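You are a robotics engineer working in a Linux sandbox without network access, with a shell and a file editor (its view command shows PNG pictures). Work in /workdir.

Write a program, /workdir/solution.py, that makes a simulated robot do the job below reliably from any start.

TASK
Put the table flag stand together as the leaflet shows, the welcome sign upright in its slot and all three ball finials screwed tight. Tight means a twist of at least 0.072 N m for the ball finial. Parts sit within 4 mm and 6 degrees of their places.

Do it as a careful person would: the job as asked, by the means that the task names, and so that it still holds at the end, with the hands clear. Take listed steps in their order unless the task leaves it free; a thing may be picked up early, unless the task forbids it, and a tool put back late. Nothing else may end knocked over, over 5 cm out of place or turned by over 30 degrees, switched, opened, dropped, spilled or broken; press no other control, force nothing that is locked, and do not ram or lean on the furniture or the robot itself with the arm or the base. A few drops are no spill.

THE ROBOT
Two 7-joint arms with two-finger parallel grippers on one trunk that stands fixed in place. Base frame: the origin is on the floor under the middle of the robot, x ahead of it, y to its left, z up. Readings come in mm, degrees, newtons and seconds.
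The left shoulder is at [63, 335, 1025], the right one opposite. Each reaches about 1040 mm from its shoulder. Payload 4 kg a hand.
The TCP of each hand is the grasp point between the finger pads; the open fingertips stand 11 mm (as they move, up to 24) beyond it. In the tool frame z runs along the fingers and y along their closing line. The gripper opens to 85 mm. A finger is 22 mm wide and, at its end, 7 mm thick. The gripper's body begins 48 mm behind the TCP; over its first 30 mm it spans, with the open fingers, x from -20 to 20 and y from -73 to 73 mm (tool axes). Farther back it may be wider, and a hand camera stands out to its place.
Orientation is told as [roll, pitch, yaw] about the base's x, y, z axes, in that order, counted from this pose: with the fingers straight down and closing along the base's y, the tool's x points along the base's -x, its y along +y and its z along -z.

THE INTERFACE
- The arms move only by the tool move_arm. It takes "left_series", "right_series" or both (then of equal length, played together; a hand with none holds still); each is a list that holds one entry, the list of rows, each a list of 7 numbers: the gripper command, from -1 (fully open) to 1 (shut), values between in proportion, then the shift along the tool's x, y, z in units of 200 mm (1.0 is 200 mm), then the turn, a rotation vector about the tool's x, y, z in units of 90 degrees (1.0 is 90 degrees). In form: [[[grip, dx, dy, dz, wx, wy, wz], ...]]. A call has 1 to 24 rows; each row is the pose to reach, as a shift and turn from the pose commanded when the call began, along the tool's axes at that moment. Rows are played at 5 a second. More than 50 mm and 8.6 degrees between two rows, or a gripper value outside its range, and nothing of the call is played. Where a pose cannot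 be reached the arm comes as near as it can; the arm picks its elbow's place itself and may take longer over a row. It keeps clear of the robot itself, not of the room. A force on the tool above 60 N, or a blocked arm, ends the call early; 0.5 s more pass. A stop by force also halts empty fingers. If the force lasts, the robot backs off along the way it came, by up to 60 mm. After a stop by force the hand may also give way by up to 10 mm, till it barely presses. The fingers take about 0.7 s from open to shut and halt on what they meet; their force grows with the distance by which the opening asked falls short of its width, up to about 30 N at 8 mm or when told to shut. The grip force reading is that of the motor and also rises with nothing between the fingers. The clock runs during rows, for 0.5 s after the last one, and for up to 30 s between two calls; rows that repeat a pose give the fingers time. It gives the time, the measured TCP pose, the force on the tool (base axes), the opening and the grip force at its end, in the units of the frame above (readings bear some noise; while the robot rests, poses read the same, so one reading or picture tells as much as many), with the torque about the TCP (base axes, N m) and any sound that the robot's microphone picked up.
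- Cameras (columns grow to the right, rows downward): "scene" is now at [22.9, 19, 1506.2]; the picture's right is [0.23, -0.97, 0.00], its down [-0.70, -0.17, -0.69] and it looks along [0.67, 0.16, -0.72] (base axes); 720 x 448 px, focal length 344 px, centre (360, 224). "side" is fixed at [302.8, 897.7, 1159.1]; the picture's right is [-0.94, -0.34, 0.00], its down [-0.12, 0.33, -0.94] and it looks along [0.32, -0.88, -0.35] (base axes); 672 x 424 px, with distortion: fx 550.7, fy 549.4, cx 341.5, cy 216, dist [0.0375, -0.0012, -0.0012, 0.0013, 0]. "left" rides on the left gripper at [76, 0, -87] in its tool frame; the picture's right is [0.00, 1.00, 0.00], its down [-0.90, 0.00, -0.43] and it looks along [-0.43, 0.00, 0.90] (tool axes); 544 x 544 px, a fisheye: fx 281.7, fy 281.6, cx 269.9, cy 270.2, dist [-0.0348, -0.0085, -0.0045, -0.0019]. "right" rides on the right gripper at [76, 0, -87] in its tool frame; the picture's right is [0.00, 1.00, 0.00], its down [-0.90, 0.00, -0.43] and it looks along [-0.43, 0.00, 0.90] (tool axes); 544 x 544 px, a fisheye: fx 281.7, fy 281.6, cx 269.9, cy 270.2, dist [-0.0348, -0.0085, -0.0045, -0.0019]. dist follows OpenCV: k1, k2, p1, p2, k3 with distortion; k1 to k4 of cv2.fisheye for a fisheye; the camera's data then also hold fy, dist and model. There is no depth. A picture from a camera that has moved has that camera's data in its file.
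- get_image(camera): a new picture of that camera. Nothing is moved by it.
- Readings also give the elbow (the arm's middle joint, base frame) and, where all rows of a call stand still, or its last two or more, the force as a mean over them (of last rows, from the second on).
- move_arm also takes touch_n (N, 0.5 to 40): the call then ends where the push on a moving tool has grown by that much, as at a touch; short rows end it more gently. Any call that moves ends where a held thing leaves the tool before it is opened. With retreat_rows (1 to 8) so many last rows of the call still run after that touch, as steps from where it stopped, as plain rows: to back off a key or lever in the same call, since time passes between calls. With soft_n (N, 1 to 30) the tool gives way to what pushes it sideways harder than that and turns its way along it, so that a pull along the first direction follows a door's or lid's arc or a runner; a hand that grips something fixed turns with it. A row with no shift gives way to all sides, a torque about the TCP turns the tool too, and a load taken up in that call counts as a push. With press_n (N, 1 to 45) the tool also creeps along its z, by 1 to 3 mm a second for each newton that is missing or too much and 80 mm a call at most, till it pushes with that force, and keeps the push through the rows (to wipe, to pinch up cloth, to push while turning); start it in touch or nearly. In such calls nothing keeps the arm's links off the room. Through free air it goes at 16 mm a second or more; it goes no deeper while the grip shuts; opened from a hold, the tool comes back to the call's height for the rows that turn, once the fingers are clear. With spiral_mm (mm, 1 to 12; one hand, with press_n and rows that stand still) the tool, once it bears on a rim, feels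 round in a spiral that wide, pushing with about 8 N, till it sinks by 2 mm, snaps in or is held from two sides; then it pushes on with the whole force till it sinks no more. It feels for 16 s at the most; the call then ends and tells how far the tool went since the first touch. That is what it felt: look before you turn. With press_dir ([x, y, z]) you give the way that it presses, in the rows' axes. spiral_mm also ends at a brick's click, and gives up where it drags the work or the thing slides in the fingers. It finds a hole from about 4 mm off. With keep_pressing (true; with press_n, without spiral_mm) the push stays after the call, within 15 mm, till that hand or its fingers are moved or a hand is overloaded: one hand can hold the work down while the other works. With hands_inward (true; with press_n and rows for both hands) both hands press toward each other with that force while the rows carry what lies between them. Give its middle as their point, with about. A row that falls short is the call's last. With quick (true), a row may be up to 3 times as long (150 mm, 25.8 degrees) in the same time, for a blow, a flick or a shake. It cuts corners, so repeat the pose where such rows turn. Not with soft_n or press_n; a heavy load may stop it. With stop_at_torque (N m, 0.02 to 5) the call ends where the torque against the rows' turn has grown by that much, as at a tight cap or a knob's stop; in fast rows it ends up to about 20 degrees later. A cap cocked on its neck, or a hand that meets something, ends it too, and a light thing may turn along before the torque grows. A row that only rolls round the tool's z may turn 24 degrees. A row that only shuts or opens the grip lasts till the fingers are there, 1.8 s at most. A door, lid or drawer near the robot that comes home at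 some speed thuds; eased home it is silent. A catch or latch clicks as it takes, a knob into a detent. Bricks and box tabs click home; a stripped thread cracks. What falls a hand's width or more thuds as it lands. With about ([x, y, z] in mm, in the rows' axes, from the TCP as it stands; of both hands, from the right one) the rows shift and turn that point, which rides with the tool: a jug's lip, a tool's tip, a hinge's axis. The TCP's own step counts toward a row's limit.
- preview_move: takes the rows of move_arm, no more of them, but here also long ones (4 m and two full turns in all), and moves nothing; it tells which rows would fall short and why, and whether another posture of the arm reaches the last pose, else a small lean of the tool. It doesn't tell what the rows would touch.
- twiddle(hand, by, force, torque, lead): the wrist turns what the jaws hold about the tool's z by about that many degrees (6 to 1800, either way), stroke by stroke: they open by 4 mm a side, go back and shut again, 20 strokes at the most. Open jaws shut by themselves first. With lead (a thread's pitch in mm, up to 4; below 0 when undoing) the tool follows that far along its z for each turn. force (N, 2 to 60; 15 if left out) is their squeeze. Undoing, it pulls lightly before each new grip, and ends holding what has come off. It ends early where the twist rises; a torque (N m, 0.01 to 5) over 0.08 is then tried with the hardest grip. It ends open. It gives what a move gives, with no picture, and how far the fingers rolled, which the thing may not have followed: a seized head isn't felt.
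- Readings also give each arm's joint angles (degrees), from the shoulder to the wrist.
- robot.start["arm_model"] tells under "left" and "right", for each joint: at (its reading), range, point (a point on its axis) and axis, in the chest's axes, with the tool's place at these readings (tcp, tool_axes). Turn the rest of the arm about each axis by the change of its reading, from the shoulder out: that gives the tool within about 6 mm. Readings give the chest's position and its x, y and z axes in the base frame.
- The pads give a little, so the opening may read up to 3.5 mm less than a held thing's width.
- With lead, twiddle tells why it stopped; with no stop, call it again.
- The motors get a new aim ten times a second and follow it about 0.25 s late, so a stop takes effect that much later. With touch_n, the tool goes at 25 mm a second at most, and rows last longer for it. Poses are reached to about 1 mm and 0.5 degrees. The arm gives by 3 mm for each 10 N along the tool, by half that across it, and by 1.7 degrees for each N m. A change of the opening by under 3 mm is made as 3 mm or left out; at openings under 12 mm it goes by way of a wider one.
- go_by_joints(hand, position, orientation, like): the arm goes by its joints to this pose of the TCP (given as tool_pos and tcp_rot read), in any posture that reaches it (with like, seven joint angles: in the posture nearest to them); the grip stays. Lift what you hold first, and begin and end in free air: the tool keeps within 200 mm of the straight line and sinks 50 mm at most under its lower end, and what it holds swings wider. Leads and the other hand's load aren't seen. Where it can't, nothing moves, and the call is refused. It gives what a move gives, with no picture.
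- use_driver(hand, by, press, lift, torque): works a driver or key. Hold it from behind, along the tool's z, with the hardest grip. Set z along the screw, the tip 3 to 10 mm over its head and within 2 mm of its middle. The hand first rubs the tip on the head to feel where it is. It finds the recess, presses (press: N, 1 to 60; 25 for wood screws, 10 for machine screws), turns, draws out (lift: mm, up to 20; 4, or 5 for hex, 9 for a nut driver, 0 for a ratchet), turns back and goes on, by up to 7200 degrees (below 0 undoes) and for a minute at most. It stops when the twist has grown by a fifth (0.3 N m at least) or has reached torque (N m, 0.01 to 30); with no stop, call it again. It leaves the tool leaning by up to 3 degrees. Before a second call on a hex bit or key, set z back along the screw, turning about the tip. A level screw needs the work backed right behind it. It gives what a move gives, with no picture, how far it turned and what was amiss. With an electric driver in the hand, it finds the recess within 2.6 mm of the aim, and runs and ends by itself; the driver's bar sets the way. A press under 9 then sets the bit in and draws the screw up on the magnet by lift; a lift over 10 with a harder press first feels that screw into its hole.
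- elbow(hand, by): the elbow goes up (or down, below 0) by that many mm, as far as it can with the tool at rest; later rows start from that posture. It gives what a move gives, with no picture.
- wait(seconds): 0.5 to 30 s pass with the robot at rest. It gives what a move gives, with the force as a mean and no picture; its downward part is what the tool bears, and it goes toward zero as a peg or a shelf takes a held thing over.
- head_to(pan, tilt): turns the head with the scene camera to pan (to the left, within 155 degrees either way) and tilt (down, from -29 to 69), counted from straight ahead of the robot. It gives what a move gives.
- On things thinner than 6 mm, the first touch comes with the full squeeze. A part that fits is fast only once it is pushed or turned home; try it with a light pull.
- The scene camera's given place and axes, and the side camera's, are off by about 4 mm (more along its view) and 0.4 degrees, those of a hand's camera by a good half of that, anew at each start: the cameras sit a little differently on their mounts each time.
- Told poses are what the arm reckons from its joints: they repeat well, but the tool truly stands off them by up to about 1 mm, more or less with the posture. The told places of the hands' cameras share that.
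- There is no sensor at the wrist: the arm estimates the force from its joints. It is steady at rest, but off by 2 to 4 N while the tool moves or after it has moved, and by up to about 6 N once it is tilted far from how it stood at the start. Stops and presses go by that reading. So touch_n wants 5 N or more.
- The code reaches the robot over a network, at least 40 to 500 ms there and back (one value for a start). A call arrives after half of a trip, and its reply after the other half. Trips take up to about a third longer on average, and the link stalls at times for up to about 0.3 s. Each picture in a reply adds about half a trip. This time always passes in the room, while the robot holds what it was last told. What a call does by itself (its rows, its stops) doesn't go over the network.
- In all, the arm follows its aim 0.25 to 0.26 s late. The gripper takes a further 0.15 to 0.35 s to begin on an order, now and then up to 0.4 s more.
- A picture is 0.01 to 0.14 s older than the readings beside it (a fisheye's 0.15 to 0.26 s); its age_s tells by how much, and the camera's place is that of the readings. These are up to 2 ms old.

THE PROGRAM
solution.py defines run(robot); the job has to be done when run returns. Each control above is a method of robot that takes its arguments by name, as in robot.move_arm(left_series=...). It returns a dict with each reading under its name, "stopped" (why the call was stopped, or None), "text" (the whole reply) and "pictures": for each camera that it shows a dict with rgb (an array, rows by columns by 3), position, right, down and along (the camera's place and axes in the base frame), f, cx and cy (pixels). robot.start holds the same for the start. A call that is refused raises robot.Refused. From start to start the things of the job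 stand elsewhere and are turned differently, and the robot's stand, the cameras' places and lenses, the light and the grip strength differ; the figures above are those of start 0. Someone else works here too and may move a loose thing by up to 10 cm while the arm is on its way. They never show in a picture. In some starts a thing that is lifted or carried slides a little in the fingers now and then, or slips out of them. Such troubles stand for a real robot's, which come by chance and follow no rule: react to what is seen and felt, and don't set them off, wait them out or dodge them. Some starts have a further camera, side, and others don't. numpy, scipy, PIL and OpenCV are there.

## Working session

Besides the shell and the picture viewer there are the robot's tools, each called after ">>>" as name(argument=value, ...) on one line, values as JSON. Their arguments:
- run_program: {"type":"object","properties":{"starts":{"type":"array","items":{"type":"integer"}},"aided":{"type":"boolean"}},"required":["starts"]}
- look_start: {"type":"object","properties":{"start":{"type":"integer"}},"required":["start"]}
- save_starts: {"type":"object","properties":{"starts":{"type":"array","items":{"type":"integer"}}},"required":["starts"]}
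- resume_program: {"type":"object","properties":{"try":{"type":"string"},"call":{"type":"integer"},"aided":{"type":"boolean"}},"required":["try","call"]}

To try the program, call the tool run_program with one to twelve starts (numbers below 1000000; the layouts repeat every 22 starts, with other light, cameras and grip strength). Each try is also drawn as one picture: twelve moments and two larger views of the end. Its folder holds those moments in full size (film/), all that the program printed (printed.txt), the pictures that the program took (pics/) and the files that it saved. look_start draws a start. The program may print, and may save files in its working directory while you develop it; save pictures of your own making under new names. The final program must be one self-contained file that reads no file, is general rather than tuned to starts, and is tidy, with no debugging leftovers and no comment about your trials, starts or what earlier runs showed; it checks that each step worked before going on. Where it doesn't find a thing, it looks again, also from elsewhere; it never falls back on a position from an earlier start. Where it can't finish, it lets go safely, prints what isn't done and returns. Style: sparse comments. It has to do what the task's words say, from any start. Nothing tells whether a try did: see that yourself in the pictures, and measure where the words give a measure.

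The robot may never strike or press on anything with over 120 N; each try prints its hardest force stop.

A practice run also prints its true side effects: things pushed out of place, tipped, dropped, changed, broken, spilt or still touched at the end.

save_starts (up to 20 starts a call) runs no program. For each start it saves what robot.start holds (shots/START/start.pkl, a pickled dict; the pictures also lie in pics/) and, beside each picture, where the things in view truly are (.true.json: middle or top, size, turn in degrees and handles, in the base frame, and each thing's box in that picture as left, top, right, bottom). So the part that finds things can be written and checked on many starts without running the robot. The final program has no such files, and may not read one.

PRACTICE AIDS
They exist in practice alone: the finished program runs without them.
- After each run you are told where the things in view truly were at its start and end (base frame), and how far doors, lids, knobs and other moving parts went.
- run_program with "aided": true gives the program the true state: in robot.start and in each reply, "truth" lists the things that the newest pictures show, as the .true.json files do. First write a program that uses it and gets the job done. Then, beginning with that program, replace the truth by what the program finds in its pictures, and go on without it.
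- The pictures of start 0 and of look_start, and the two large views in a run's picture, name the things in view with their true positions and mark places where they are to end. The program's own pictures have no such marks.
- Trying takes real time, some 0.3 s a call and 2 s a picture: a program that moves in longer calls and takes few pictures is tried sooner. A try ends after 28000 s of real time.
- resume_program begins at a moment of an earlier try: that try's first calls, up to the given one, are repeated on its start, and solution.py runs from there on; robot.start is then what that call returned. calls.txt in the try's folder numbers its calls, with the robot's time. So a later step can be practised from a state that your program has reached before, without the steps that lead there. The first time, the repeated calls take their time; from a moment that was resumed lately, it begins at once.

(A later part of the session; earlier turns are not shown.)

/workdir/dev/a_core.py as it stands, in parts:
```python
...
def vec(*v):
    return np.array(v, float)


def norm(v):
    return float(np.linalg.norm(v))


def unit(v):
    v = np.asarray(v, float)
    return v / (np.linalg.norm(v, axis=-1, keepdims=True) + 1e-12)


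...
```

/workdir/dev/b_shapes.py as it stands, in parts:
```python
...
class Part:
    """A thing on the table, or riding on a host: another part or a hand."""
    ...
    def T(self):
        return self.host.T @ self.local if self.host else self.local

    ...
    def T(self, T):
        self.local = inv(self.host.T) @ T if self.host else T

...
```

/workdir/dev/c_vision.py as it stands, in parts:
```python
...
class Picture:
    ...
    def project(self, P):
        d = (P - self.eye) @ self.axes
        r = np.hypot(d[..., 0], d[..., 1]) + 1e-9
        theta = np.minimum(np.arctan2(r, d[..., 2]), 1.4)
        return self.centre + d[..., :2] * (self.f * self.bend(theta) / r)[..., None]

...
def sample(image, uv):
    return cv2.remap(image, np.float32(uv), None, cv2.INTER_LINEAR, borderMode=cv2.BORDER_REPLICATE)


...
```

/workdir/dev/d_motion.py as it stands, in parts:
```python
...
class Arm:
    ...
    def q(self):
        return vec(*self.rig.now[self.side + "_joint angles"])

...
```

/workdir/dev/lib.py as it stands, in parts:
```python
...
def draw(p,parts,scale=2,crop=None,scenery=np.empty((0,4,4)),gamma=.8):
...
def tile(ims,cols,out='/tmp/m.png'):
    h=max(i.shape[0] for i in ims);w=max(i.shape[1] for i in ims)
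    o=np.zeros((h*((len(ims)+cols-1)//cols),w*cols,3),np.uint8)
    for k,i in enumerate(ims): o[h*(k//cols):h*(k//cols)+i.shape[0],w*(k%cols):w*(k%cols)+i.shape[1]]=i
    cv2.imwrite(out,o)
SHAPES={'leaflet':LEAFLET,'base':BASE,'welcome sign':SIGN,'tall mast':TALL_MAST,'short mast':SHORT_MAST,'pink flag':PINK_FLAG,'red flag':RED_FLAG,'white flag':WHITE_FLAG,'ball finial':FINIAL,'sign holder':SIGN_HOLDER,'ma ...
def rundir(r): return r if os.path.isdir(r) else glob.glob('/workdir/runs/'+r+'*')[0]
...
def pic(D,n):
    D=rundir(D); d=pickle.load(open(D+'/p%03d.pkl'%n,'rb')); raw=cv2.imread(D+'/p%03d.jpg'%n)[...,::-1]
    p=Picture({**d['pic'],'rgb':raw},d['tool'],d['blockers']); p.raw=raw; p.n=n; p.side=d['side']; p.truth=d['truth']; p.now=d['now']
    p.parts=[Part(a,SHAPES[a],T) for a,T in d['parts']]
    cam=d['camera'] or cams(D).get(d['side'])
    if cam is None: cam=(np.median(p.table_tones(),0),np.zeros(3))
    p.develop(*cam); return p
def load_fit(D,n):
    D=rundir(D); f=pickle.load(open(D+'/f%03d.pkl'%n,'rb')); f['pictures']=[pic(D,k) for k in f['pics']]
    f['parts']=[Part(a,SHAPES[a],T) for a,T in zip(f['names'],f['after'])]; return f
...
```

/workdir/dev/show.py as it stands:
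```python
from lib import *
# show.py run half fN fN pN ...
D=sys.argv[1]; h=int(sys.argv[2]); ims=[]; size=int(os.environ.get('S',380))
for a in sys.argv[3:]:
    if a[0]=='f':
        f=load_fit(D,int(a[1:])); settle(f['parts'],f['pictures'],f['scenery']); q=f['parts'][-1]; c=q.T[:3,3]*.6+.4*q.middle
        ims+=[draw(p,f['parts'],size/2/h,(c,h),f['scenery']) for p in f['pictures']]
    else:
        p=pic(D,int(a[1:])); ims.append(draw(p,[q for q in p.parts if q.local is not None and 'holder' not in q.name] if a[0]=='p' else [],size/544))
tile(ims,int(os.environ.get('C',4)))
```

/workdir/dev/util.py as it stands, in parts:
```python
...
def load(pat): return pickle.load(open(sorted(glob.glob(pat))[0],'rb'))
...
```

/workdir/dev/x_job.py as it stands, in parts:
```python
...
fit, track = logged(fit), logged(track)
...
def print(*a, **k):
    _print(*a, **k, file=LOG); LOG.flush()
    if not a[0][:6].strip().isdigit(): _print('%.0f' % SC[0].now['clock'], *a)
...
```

View /tmp/m.png

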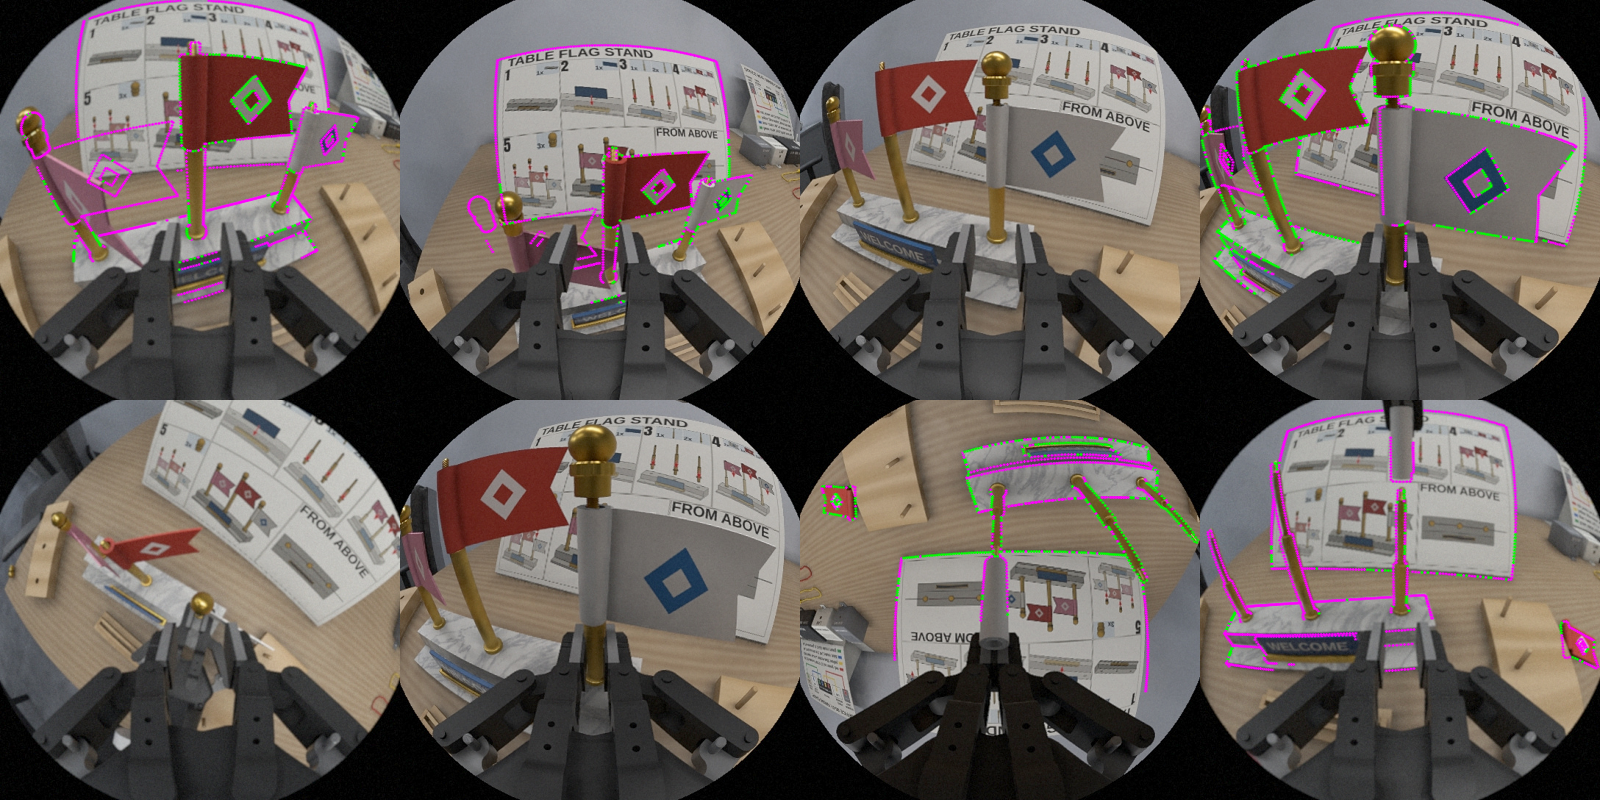

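```bash
cd /workdir/dev; cat > /tmp/t.py <<'E'
from lib import *
for D,rng in (('027_start17',range(272,282)),('027_start9',range(161,170)),('027_start0',range(0,0))):
    for n in rng:
        d=pickle.load(open(rundir(D)+'/p%03d.pkl'%n,'rb'))
        print(D,n,d['side'],[(t['name'][:6],t['yaw'],t['tilt'],round(t['centre'][2],1)) for t in d['truth'] if t['name'] in('pink flag','ball finial') and t['centre'][2]>800], d['now']['left_finger_force'],d['now']['right_finger_force'])
print(d['truth'][0])
f=load_fit('027_start17',90)
for T0,T1,n in zip(f['before'],f['after'],f['names']): print(n,T0[:3,3],T1[:3,3])
parts=[Part(a,SHAPES[a],T) for a,T in zip(f['names'],f['before'])]
print(fit(parts,f['priors'],f['pictures'],f['scenery'],(7,5,4,3,2,2)),[p.T[:3,3] for p in parts])
E
python /tmp/t.py 2>&1 | cut -c1-300 || true; cp /tmp/t.py t_tmp.py; python t_tmp.py | cut -c1-300
```

```text
Traceback (most recent call last):
  File "/tmp/t.py", line 1, in <module>
    from lib import *
ModuleNotFoundError: No module named 'lib'
027_start17 272 right [('pink f', -85.0, 2, 851.0), ('ball f', -158.0, 0, 899.0)] 0.1 41.2
027_start17 273 right [('pink f', -86.0, 2, 851.0), ('ball f', 110.0, 1, 898.0)] 0.1 40.7
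027_start17 274 right [('pink f', -87.0, 2, 851.0), ('ball f', 20.0, 1, 897.0)] 0.1 40.5
027_start17 275 right [('pink f', -87.0, 2, 851.0), ('ball f', -69.0, 0, 896.0)] 0.1 40.8
027_start17 276 right [('pink f', -87.0, 2, 851.0), ('ball f', -160.0, 0, 895.0)] 0.0 40.1
027_start17 277 right [('pink f', -113.0, 1, 852.0), ('ball f', 134.0, 0, 894.0)] 0.0 40.7
027_start17 278 right [('pink f', -136.0, 1, 852.0), ('ball f', 11.0, 1, 894.0)] 0.0 41.1
027_start17 279 left [('pink f', -130.0, 0, 851.0), ('ball f', 16.0, 0, 894.0)] 0.0 0.1
027_start17 280 left [('pink f', -130.0, 0, 851.0), ('ball f', 16.0, 0, 894.0)] 0.0 0.2
027_start17 281 left [('pink f', -134.0, 4, 854.0), ('ball f', 12.0, 4, 894.0)] 0.0 0.0
027_start9 161 right [('pink f', -91.0, 179, 851.0), ('ball f', 161.0, 0, 899.0)] 0.0 23.4
027_start9 162 right [('pink f', -96.0, 178, 851.0), ('ball f', 71.0, 1, 898.0)] 0.0 23.2
027_start9 163 right [('pink f', -102.0, 178, 851.0), ('ball f', -21.0, 0, 897.0)] 0.1 22.8
027_start9 164 right [('pink f', -104.0, 178, 851.0), ('ball f', -111.0, 0, 896.0)] 0.0 22.5
027_start9 165 right [('pink f', -104.0, 178, 851.0), ('ball f', 160.0, 0, 895.0)] 0.1 22.9
027_start9 166 right [('pink f', -129.0, 179, 851.0), ('ball f', 99.0, 1, 894.0)] 0.1 22.8
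027_start9 167 left [('pink f', -129.0, 180, 851.0), ('ball f', 98.0, 0, 894.0)] 0.0 0.0
027_start9 168 left [('pink f', -129.0, 180, 851.0), ('ball f', 98.0, 0, 894.0)] 0.0 0.0
027_start9 169 left [('pink f', -129.0, 180, 851.0), ('ball f', 98.0, 0, 894.0)] 0.0 0.1
{'name': 'flag stand base', 'centre': [726.0, 119.0, 755.0], 'size': [240.0, 75.0, 30.0], 'yaw': -90.0, 'tilt': 0, 'foot_top_z': [740.0, 770.0]}
short mast [744.67  25.81 747.94] [744.55  26.19 748.13]
white flag [743.19  23.86 852.22] [742.32  26.08 848.99]
ball finial [742.29  24.89 884.36] [742.05  25.05 876.49]
(array([[ 16],
       [392],
       [118]]), array([[  5.84],
       [154.06],
       [ 46.39]])) [array([744.56,  26.15, 748.13]), array([739.31,  22.3 , 854.63]), array([738.83,  23.43, 885.42])]
```

```bash
cd /workdir/dev; cat > t_tmp.py <<'E'
from lib import *
for D,rng in (('027_start17',range(276,280)),('027_start9',range(164,168))):
    for n in rng:
        d=pickle.load(open(rundir(D)+'/p%03d.pkl'%n,'rb'))
        print(D,n,d['side'],[(t['name'][:6],t['yaw'],t['tilt'],t['centre']) for t in d['truth'] if t['name'] in('pink flag','short mast') and t['centre'][1]>150])
f=load_fit('027_start17',90)
parts=[Part(a,SHAPES[a],T) for a,T in zip(f['names'],f['before'])]
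p=f['pictures'][0]; c=parts[2].T[:3,3]
ims=[draw(p,parts,1.4,None,f['scenery'])]
print([(t['name'],t['centre'],t['yaw']) for t in p.truth if t['centre'][1]<60 and t['centre'][2]>800]); print([q.middle for q in parts], p.eye)
print(fit(parts,f['priors'],f['pictures'],f['scenery'],(7,5,4,3,2,2)),[p.middle for p in parts])
ims.append(draw(p,parts,1.4,None,f['scenery']))
tile(ims,2)
E
python t_tmp.py | cut -c1-300
```

```text
027_start17 276 right [('pink f', -87.0, 2, [729.0, 169.0, 851.0]), ('short ', 73.0, 0, [727.0, 204.0, 818.0])]
027_start17 277 right [('pink f', -113.0, 1, [713.0, 172.0, 852.0]), ('short ', 47.0, 1, [726.0, 204.0, 818.0])]
027_start17 278 right [('pink f', -136.0, 1, [702.0, 180.0, 852.0]), ('short ', 24.0, 1, [727.0, 204.0, 818.0])]
027_start17 279 left [('pink f', -130.0, 0, [704.0, 177.0, 851.0]), ('short ', 30.0, 0, [726.0, 204.0, 818.0])]
027_start9 164 right [('pink f', -104.0, 178, [732.0, 175.0, 851.0]), ('short ', -50.0, 0, [740.0, 209.0, 818.0])]
027_start9 165 right [('pink f', -104.0, 178, [732.0, 175.0, 851.0]), ('short ', -50.0, 0, [740.0, 209.0, 818.0])]
027_start9 166 right [('pink f', -129.0, 179, [717.0, 182.0, 851.0]), ('short ', -76.0, 1, [740.0, 209.0, 818.0])]
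027_start9 167 left [('pink f', -129.0, 180, [718.0, 182.0, 851.0]), ('short ', -76.0, 0, [740.0, 209.0, 818.0])]
[('short mast', [744.0, 25.0, 818.0], 131.0), ('white flag', [747.0, -10.0, 851.0], -85.0), ('ball finial', [744.0, 25.0, 899.0], -160.0), ('leaflet', [957.0, 44.0, 873.0], -95.0)]
[array([744.13,  25.62, 816.  ]), array([745.26, -10.26, 851.67]), array([742.1 ,  24.87, 898.59])] [669.03  -3.69 893.08]
(array([[ 16],
       [392],
       [118]]), array([[  5.84],
       [154.06],
       [ 46.39]])) [array([743.87,  26.43, 815.31]), array([741.32,  -9.59, 853.84]), array([738.15,  23.18, 898.4 ])]
```

View /tmp/m.png

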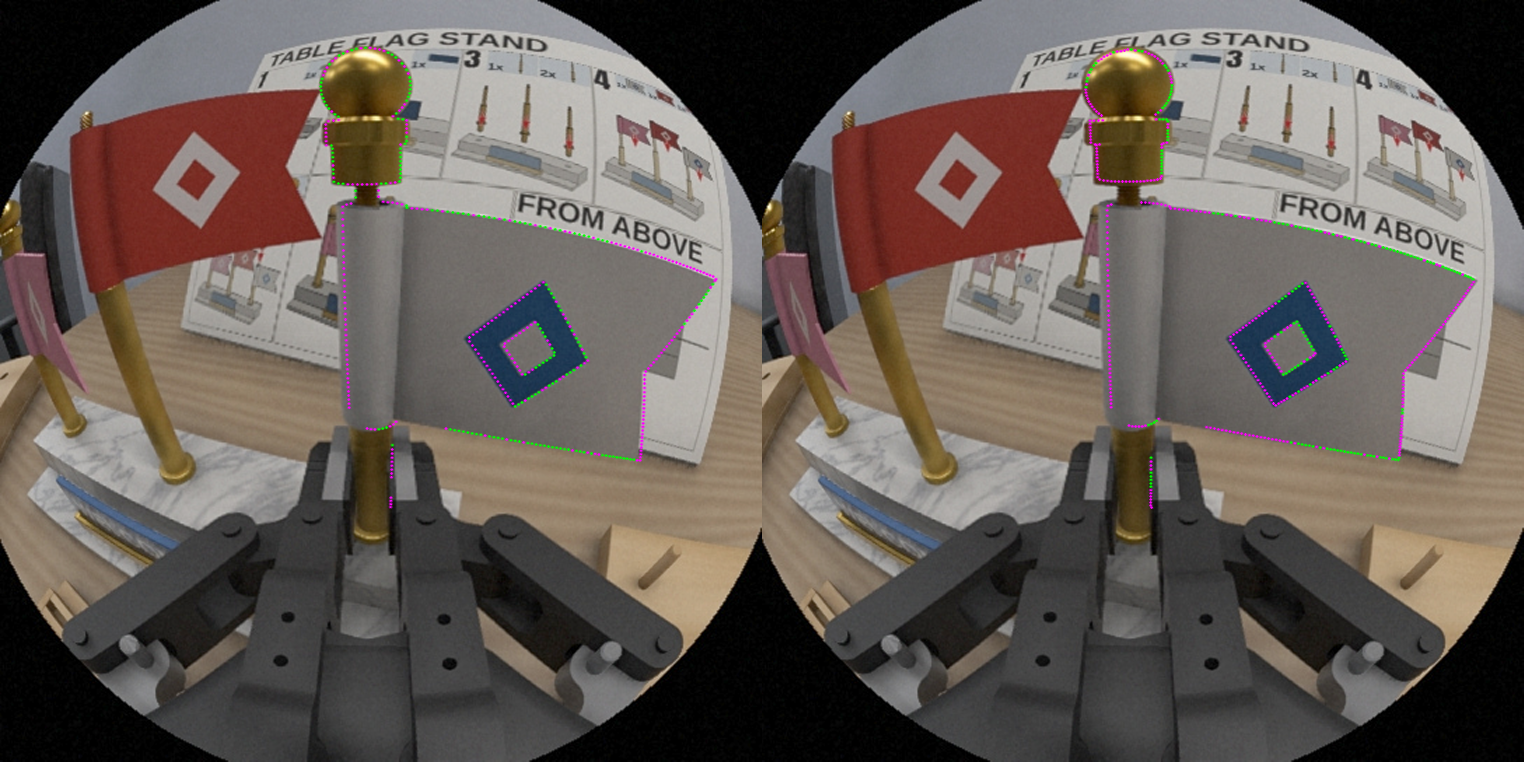

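```bash
cd /workdir/dev; cat > t_tmp.py <<'E'
from lib import *
seen={}
for n in (1,2,3,4,5,6,7,8,9,10,11,12,330):
    d=pickle.load(open(rundir('027_start17')+'/p%03d.pkl'%n,'rb'))
    for t in d['truth']: seen.setdefault((t['name'],tuple(t['size'])),t)
for k,t in seen.items(): print(k,{a:b for a,b in t.items() if a not in('name','size')})
# rectified views on the plane through the mast's axis, facing the camera
def rect(p,c,w,h,s=12):
    n=unit((p.eye-c)*[1,1,0]); u=np.cross(Z,n)
    g=c+np.arange(-w,w,1/s)[None,:,None]*u+np.arange(h,-h,-1/s)[:,None,None]*Z
    im=sample(np.float32(p.raw),p.project(g)); im=np.uint8(255*(im[...,::-1]/255)**.7).copy()
    for x in range(-w,w+1,5): cv2.line(im,((x+w)*s,0),((x+w)*s,8),(0,0,255)); 
    for z in range(-h,h+1,5): cv2.line(im,(0,(h-z)*s),(10,(h-z)*s),(0,0,255)); cv2.putText(im,'%d'%(c[2]+z),(12,(h-z)*s+4),0,.4,(0,0,255))
    return im
ims=[]
for D,n in (('027_start17',330),('027_start17',271),('027_start17',278),('027_start9',158)):
    p=pic(D,n); t=min([t for t in p.truth if t['name']=='ball finial'],key=lambda t:norm(p.eye-t['centre'])); c=vec(*t['centre']); print(c,p.eye); c[2]=890
    ims.append(rect(p,c,15,30))
tile(ims,4)
E
python t_tmp.py | cut -c1-300
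```

```text
('flag stand base', (240.0, 75.0, 30.0)) {'centre': [720.0, 113.0, 755.0], 'yaw': -85.0, 'tilt': 0, 'foot_top_z': [740.0, 770.0]}
('short mast', (18.0, 18.0, 137.0)) {'centre': [605.0, 308.0, 816.0], 'yaw': 32.0, 'tilt': 0, 'foot_top_z': [747.0, 884.0]}
('pink flag', (85.0, 14.0, 55.0)) {'centre': [559.0, 111.0, 767.0], 'yaw': 34.0, 'tilt': 0, 'foot_top_z': [740.0, 795.0]}
('tall mast', (18.0, 18.0, 172.0)) {'centre': [724.0, 383.0, 833.0], 'yaw': 32.0, 'tilt': 0, 'foot_top_z': [747.0, 919.0]}
('red flag', (85.0, 14.0, 55.0)) {'centre': [695.0, -224.0, 744.0], 'yaw': -118.0, 'tilt': 90, 'foot_top_z': [734.0, 755.0]}
('white flag', (85.0, 14.0, 55.0)) {'centre': [754.0, -145.0, 781.0], 'yaw': 31.0, 'tilt': 0, 'foot_top_z': [754.0, 809.0]}
('welcome sign', (100.0, 4.0, 36.0)) {'centre': [635.0, 92.0, 766.0], 'yaw': -92.0, 'tilt': 0, 'foot_top_z': [748.0, 784.0]}
('ball finial', (18.0, 18.0, 30.0)) {'centre': [523.0, 221.0, 749.0], 'yaw': 88.0, 'tilt': 88, 'foot_top_z': [739.0, 758.0]}
('mast holder', (70.0, 200.0, 28.0)) {'centre': [665.0, 345.0, 754.0], 'yaw': -58.0, 'tilt': 0, 'foot_top_z': [740.0, 768.0]}
('sign holder', (120.0, 36.0, 16.0)) {'centre': [635.0, 92.0, 748.0], 'yaw': -92.0, 'tilt': 0, 'foot_top_z': [740.0, 756.0]}
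('leaflet', (420.0, 193.0, 265.0)) {'centre': [957.0, 44.0, 873.0], 'yaw': -95.0, 'tilt': 0, 'foot_top_z': [740.0, 1005.0]}
('flag holder', (105.0, 200.0, 42.0)) {'centre': [675.0, -119.0, 761.0], 'yaw': -96.0, 'tilt': 0, 'foot_top_z': [740.0, 782.0]}
[744.  25. 899.] [669.03  -3.69 893.08]
[727. 204. 899.] [646.45 207.91 900.07]
[728. 204. 894.] [646.86 207.72 900.25]
[741. 210. 899.] [659.56 213.78 896.68]
```

View /tmp/m.png

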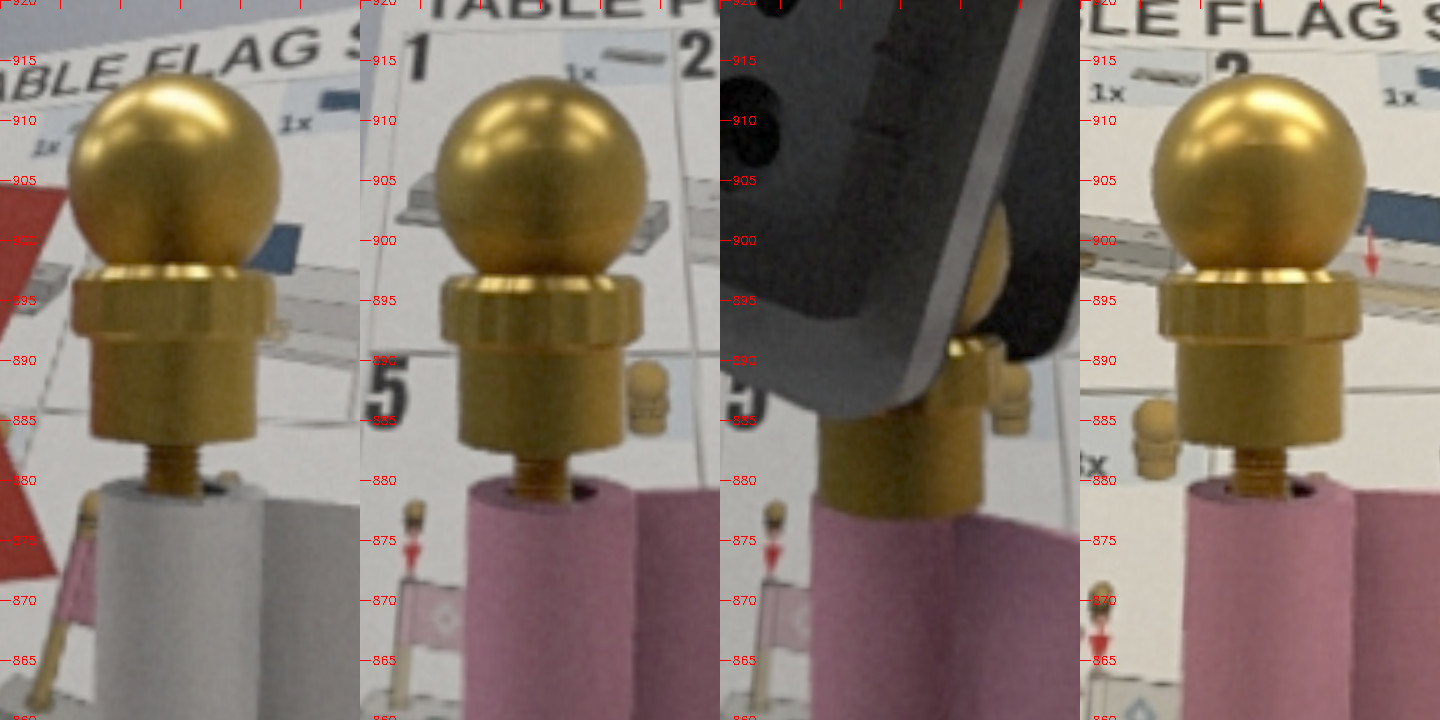

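```bash
cd /workdir/runs; for s in 0 7; do echo == $s; grep -v "stops so far" 027_start$s/log.txt | awk '/REFUSED/{ if(last!="") print last; last=""; n++; t=$1; next} {if(n){print "   REFUSED x" n, t; n=0; print substr($0,1,150)} else last=substr($0,1,150)}'; done; grep -v "stops so far" 027_start0/log.txt | grep Could
```

```text
== 0
   132  fit_load f2 p16 white  160/207 d[-0.9 -2.3  1.7] err [ 0.3 -1.2  0.7] yaw -89/-90 tilt 86/85
   REFUSED x4 138
Could not bring the white flag forward: the white flag can't be placed as it is held
   142 survey 
   REFUSED x11 142
   282 examine short mast True p33 [583.8 360.1 814.3] err [-0.2  1.1 -1.7] yaw 152/15 tilt 0/0
  1137  fit_load f45 p138 red fl 109/136 d[-0.5 -0.6  1.9] err [ 1.7 -0.7  0.3] yaw 64/65 tilt 91/90
   REFUSED x1 1143
  1151  carry True lean 75
== 7
   580  fit_load f28 p76 white  39/51 d[-0.1 -0.1 -0.1] err [ 0.5 -0.3 -0. ] yaw -7/-6 tilt 0/1
   REFUSED x2 580
   595  carry True lean 30
   853  fit_load f38 p110 pink f 41/56 d[ 0.1 -0.4  0.4] err [ 1.4 -2.  -0.1] yaw -42/-42 tilt 1/0
   REFUSED x1 855
   869  carry True lean 30
  1345  carry False lean 66
   REFUSED x2 1346
  1364  fit_load f61 p172,173 short  37/56 1/28 d[7.4 1.4 2.7] err [13.9  3.4 -4.2] yaw 115/-91 tilt 6/8; ball f 27/44 1/26 d[1.4 0.6 1.6] err [9.4 1.
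  1372 survey 
   REFUSED x4 1378
  1428 missing ['pink flag']
  1459  survey ['pink flag']
   REFUSED x4 1472
  1487  carry True lean 10
Could not bring the white flag forward: the white flag can't be placed as it is held
Could not screw a finial tight: the left arm fell short
Could not screw a finial tight: the left arm fell short
Could not put the pink flag on: the pink flag isn't to be found
Could not put the pink flag on: the pink flag isn't to be found
Could not put the pink flag on: the pink flag isn't to be found
Could not put the pink flag on: the pink flag isn't to be found
```

```bash
cd /workdir/runs; awk '$2>=125 && $2<=160' 027_start0/calls.txt | tr '\n' ';'; echo; awk '$1>=100 && $1<=290' 027_start0/log.txt | cut -c1-200 | uniq -c | head -30; cd ../dev; S=400 C=4 python show.py 027_start0 200 p15 p16 p17 p18; python - <<'E'
import pickle
for n in (15,16,17,18):
    d=pickle.load(open('/workdir/runs/027_start0/p%03d.pkl'%n,'rb')); w=d['now']
    print(n,d['side'],w['clock'],[ (w[s+'_tool_pos'],w[s+'_tcp_rot'],w[s+'_joint angles']) for s in ('left','right')])
E
```

```text
59 125.1 s move_arm;60 128.1 s move_arm;61 129.3 s move_arm;62 131.2 s move_arm;63 132.3 s wait;64 132.4 s get_image;65 138.4 s go_by_joints;66 141.2 s move_arm;67 142.3 s wait;68 142.4 s get_image;69 153.2 s go_by_joints;70 156.6 s go_by_joints;71 157.7 s wait;72 157.8 s get_image;
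      1    112 examine white flag True p14 [781.4   5.2 767.1] err [-0.6  0.2  0.1] yaw -96/-96 tilt 90/90
      1    112 set_aside white flag
      1    112 pick white flag left w55 slew 15 lean 34 [780.6  14.8 775.6]
      1    129  close_in left open 57.6 off [-0.7 -0.6  0.9] F [-0.9, 3.3, 1.0] | f1 p15 white  123/166 d[ 0.7 -0.6 -0. ] err [ 0.1 -0.4  0.1] yaw -96/-96 tilt 90/90
      1    132  fit_load f2 p16 white  160/207 d[-0.9 -2.3  1.7] err [ 0.3 -1.2  0.7] yaw -89/-90 tilt 86/85
      4    138 REFUSED go_by_joints it found no way there; nothing moved
      1    138 recover 
      1    142  fit_load f3 p17 white  100/207 d[-0.1 -0.2 -0.5] err [ 0.1 -0.6  0.5] yaw -85/-85 tilt 100/100
      1    142 survey 
     11    142 REFUSED go_by_joints it found no way there; nothing moved
      5    282 examine short mast True p33 [583.8 360.1 814.3] err [-0.2  1.1 -1.7] yaw 152/15 tilt 0/0
15 left 123.9 [([776.8, 39.6, 812.8], [-0.2, -33.6, -80.8], [7.5, 71.9, -9.6, 34.5, -25.1, 64.7, -99.7]), ([430.0, -450.3, 1049.8], [0.1, 9.9, 179.9], [-65.4, 9.5, -51.4, 100.2, 5.5, 64.3, 13.0])]
16 left 132.3 [([781.0, 14.0, 821.4], [-0.6, -34.1, -81.0], [9.7, 74.1, -9.0, 28.0, -25.2, 68.0, -102.7]), ([430.0, -450.3, 1049.8], [0.1, 9.9, 179.9], [-65.4, 9.5, -51.4, 100.2, 5.5, 64.3, 13.0])]
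17 left 142.3 [([866.7, -229.8, 975.0], [20.0, -71.7, -68.4], [22.5, 73.2, -27.1, 36.6, -53.8, 8.3, -90.3]), ([430.0, -450.3, 1049.8], [0.1, 9.9, 179.9], [-65.4, 9.5, -51.4, 100.2, 5.5, 64.3, 13.0])]
18 right 157.7 [([559.8, 329.8, 1020.2], [-0.2, 10.0, -120.1], [-27.8, 36.1, -59.8, 79.7, 41.0, 82.1, -92.9]), ([716.3, -196.3, 988.7], [-0.1, 25.0, -146.0], [-8.6, 39.8, -28.7, 69.9, 10.5, 50.7, 18.5])]
```

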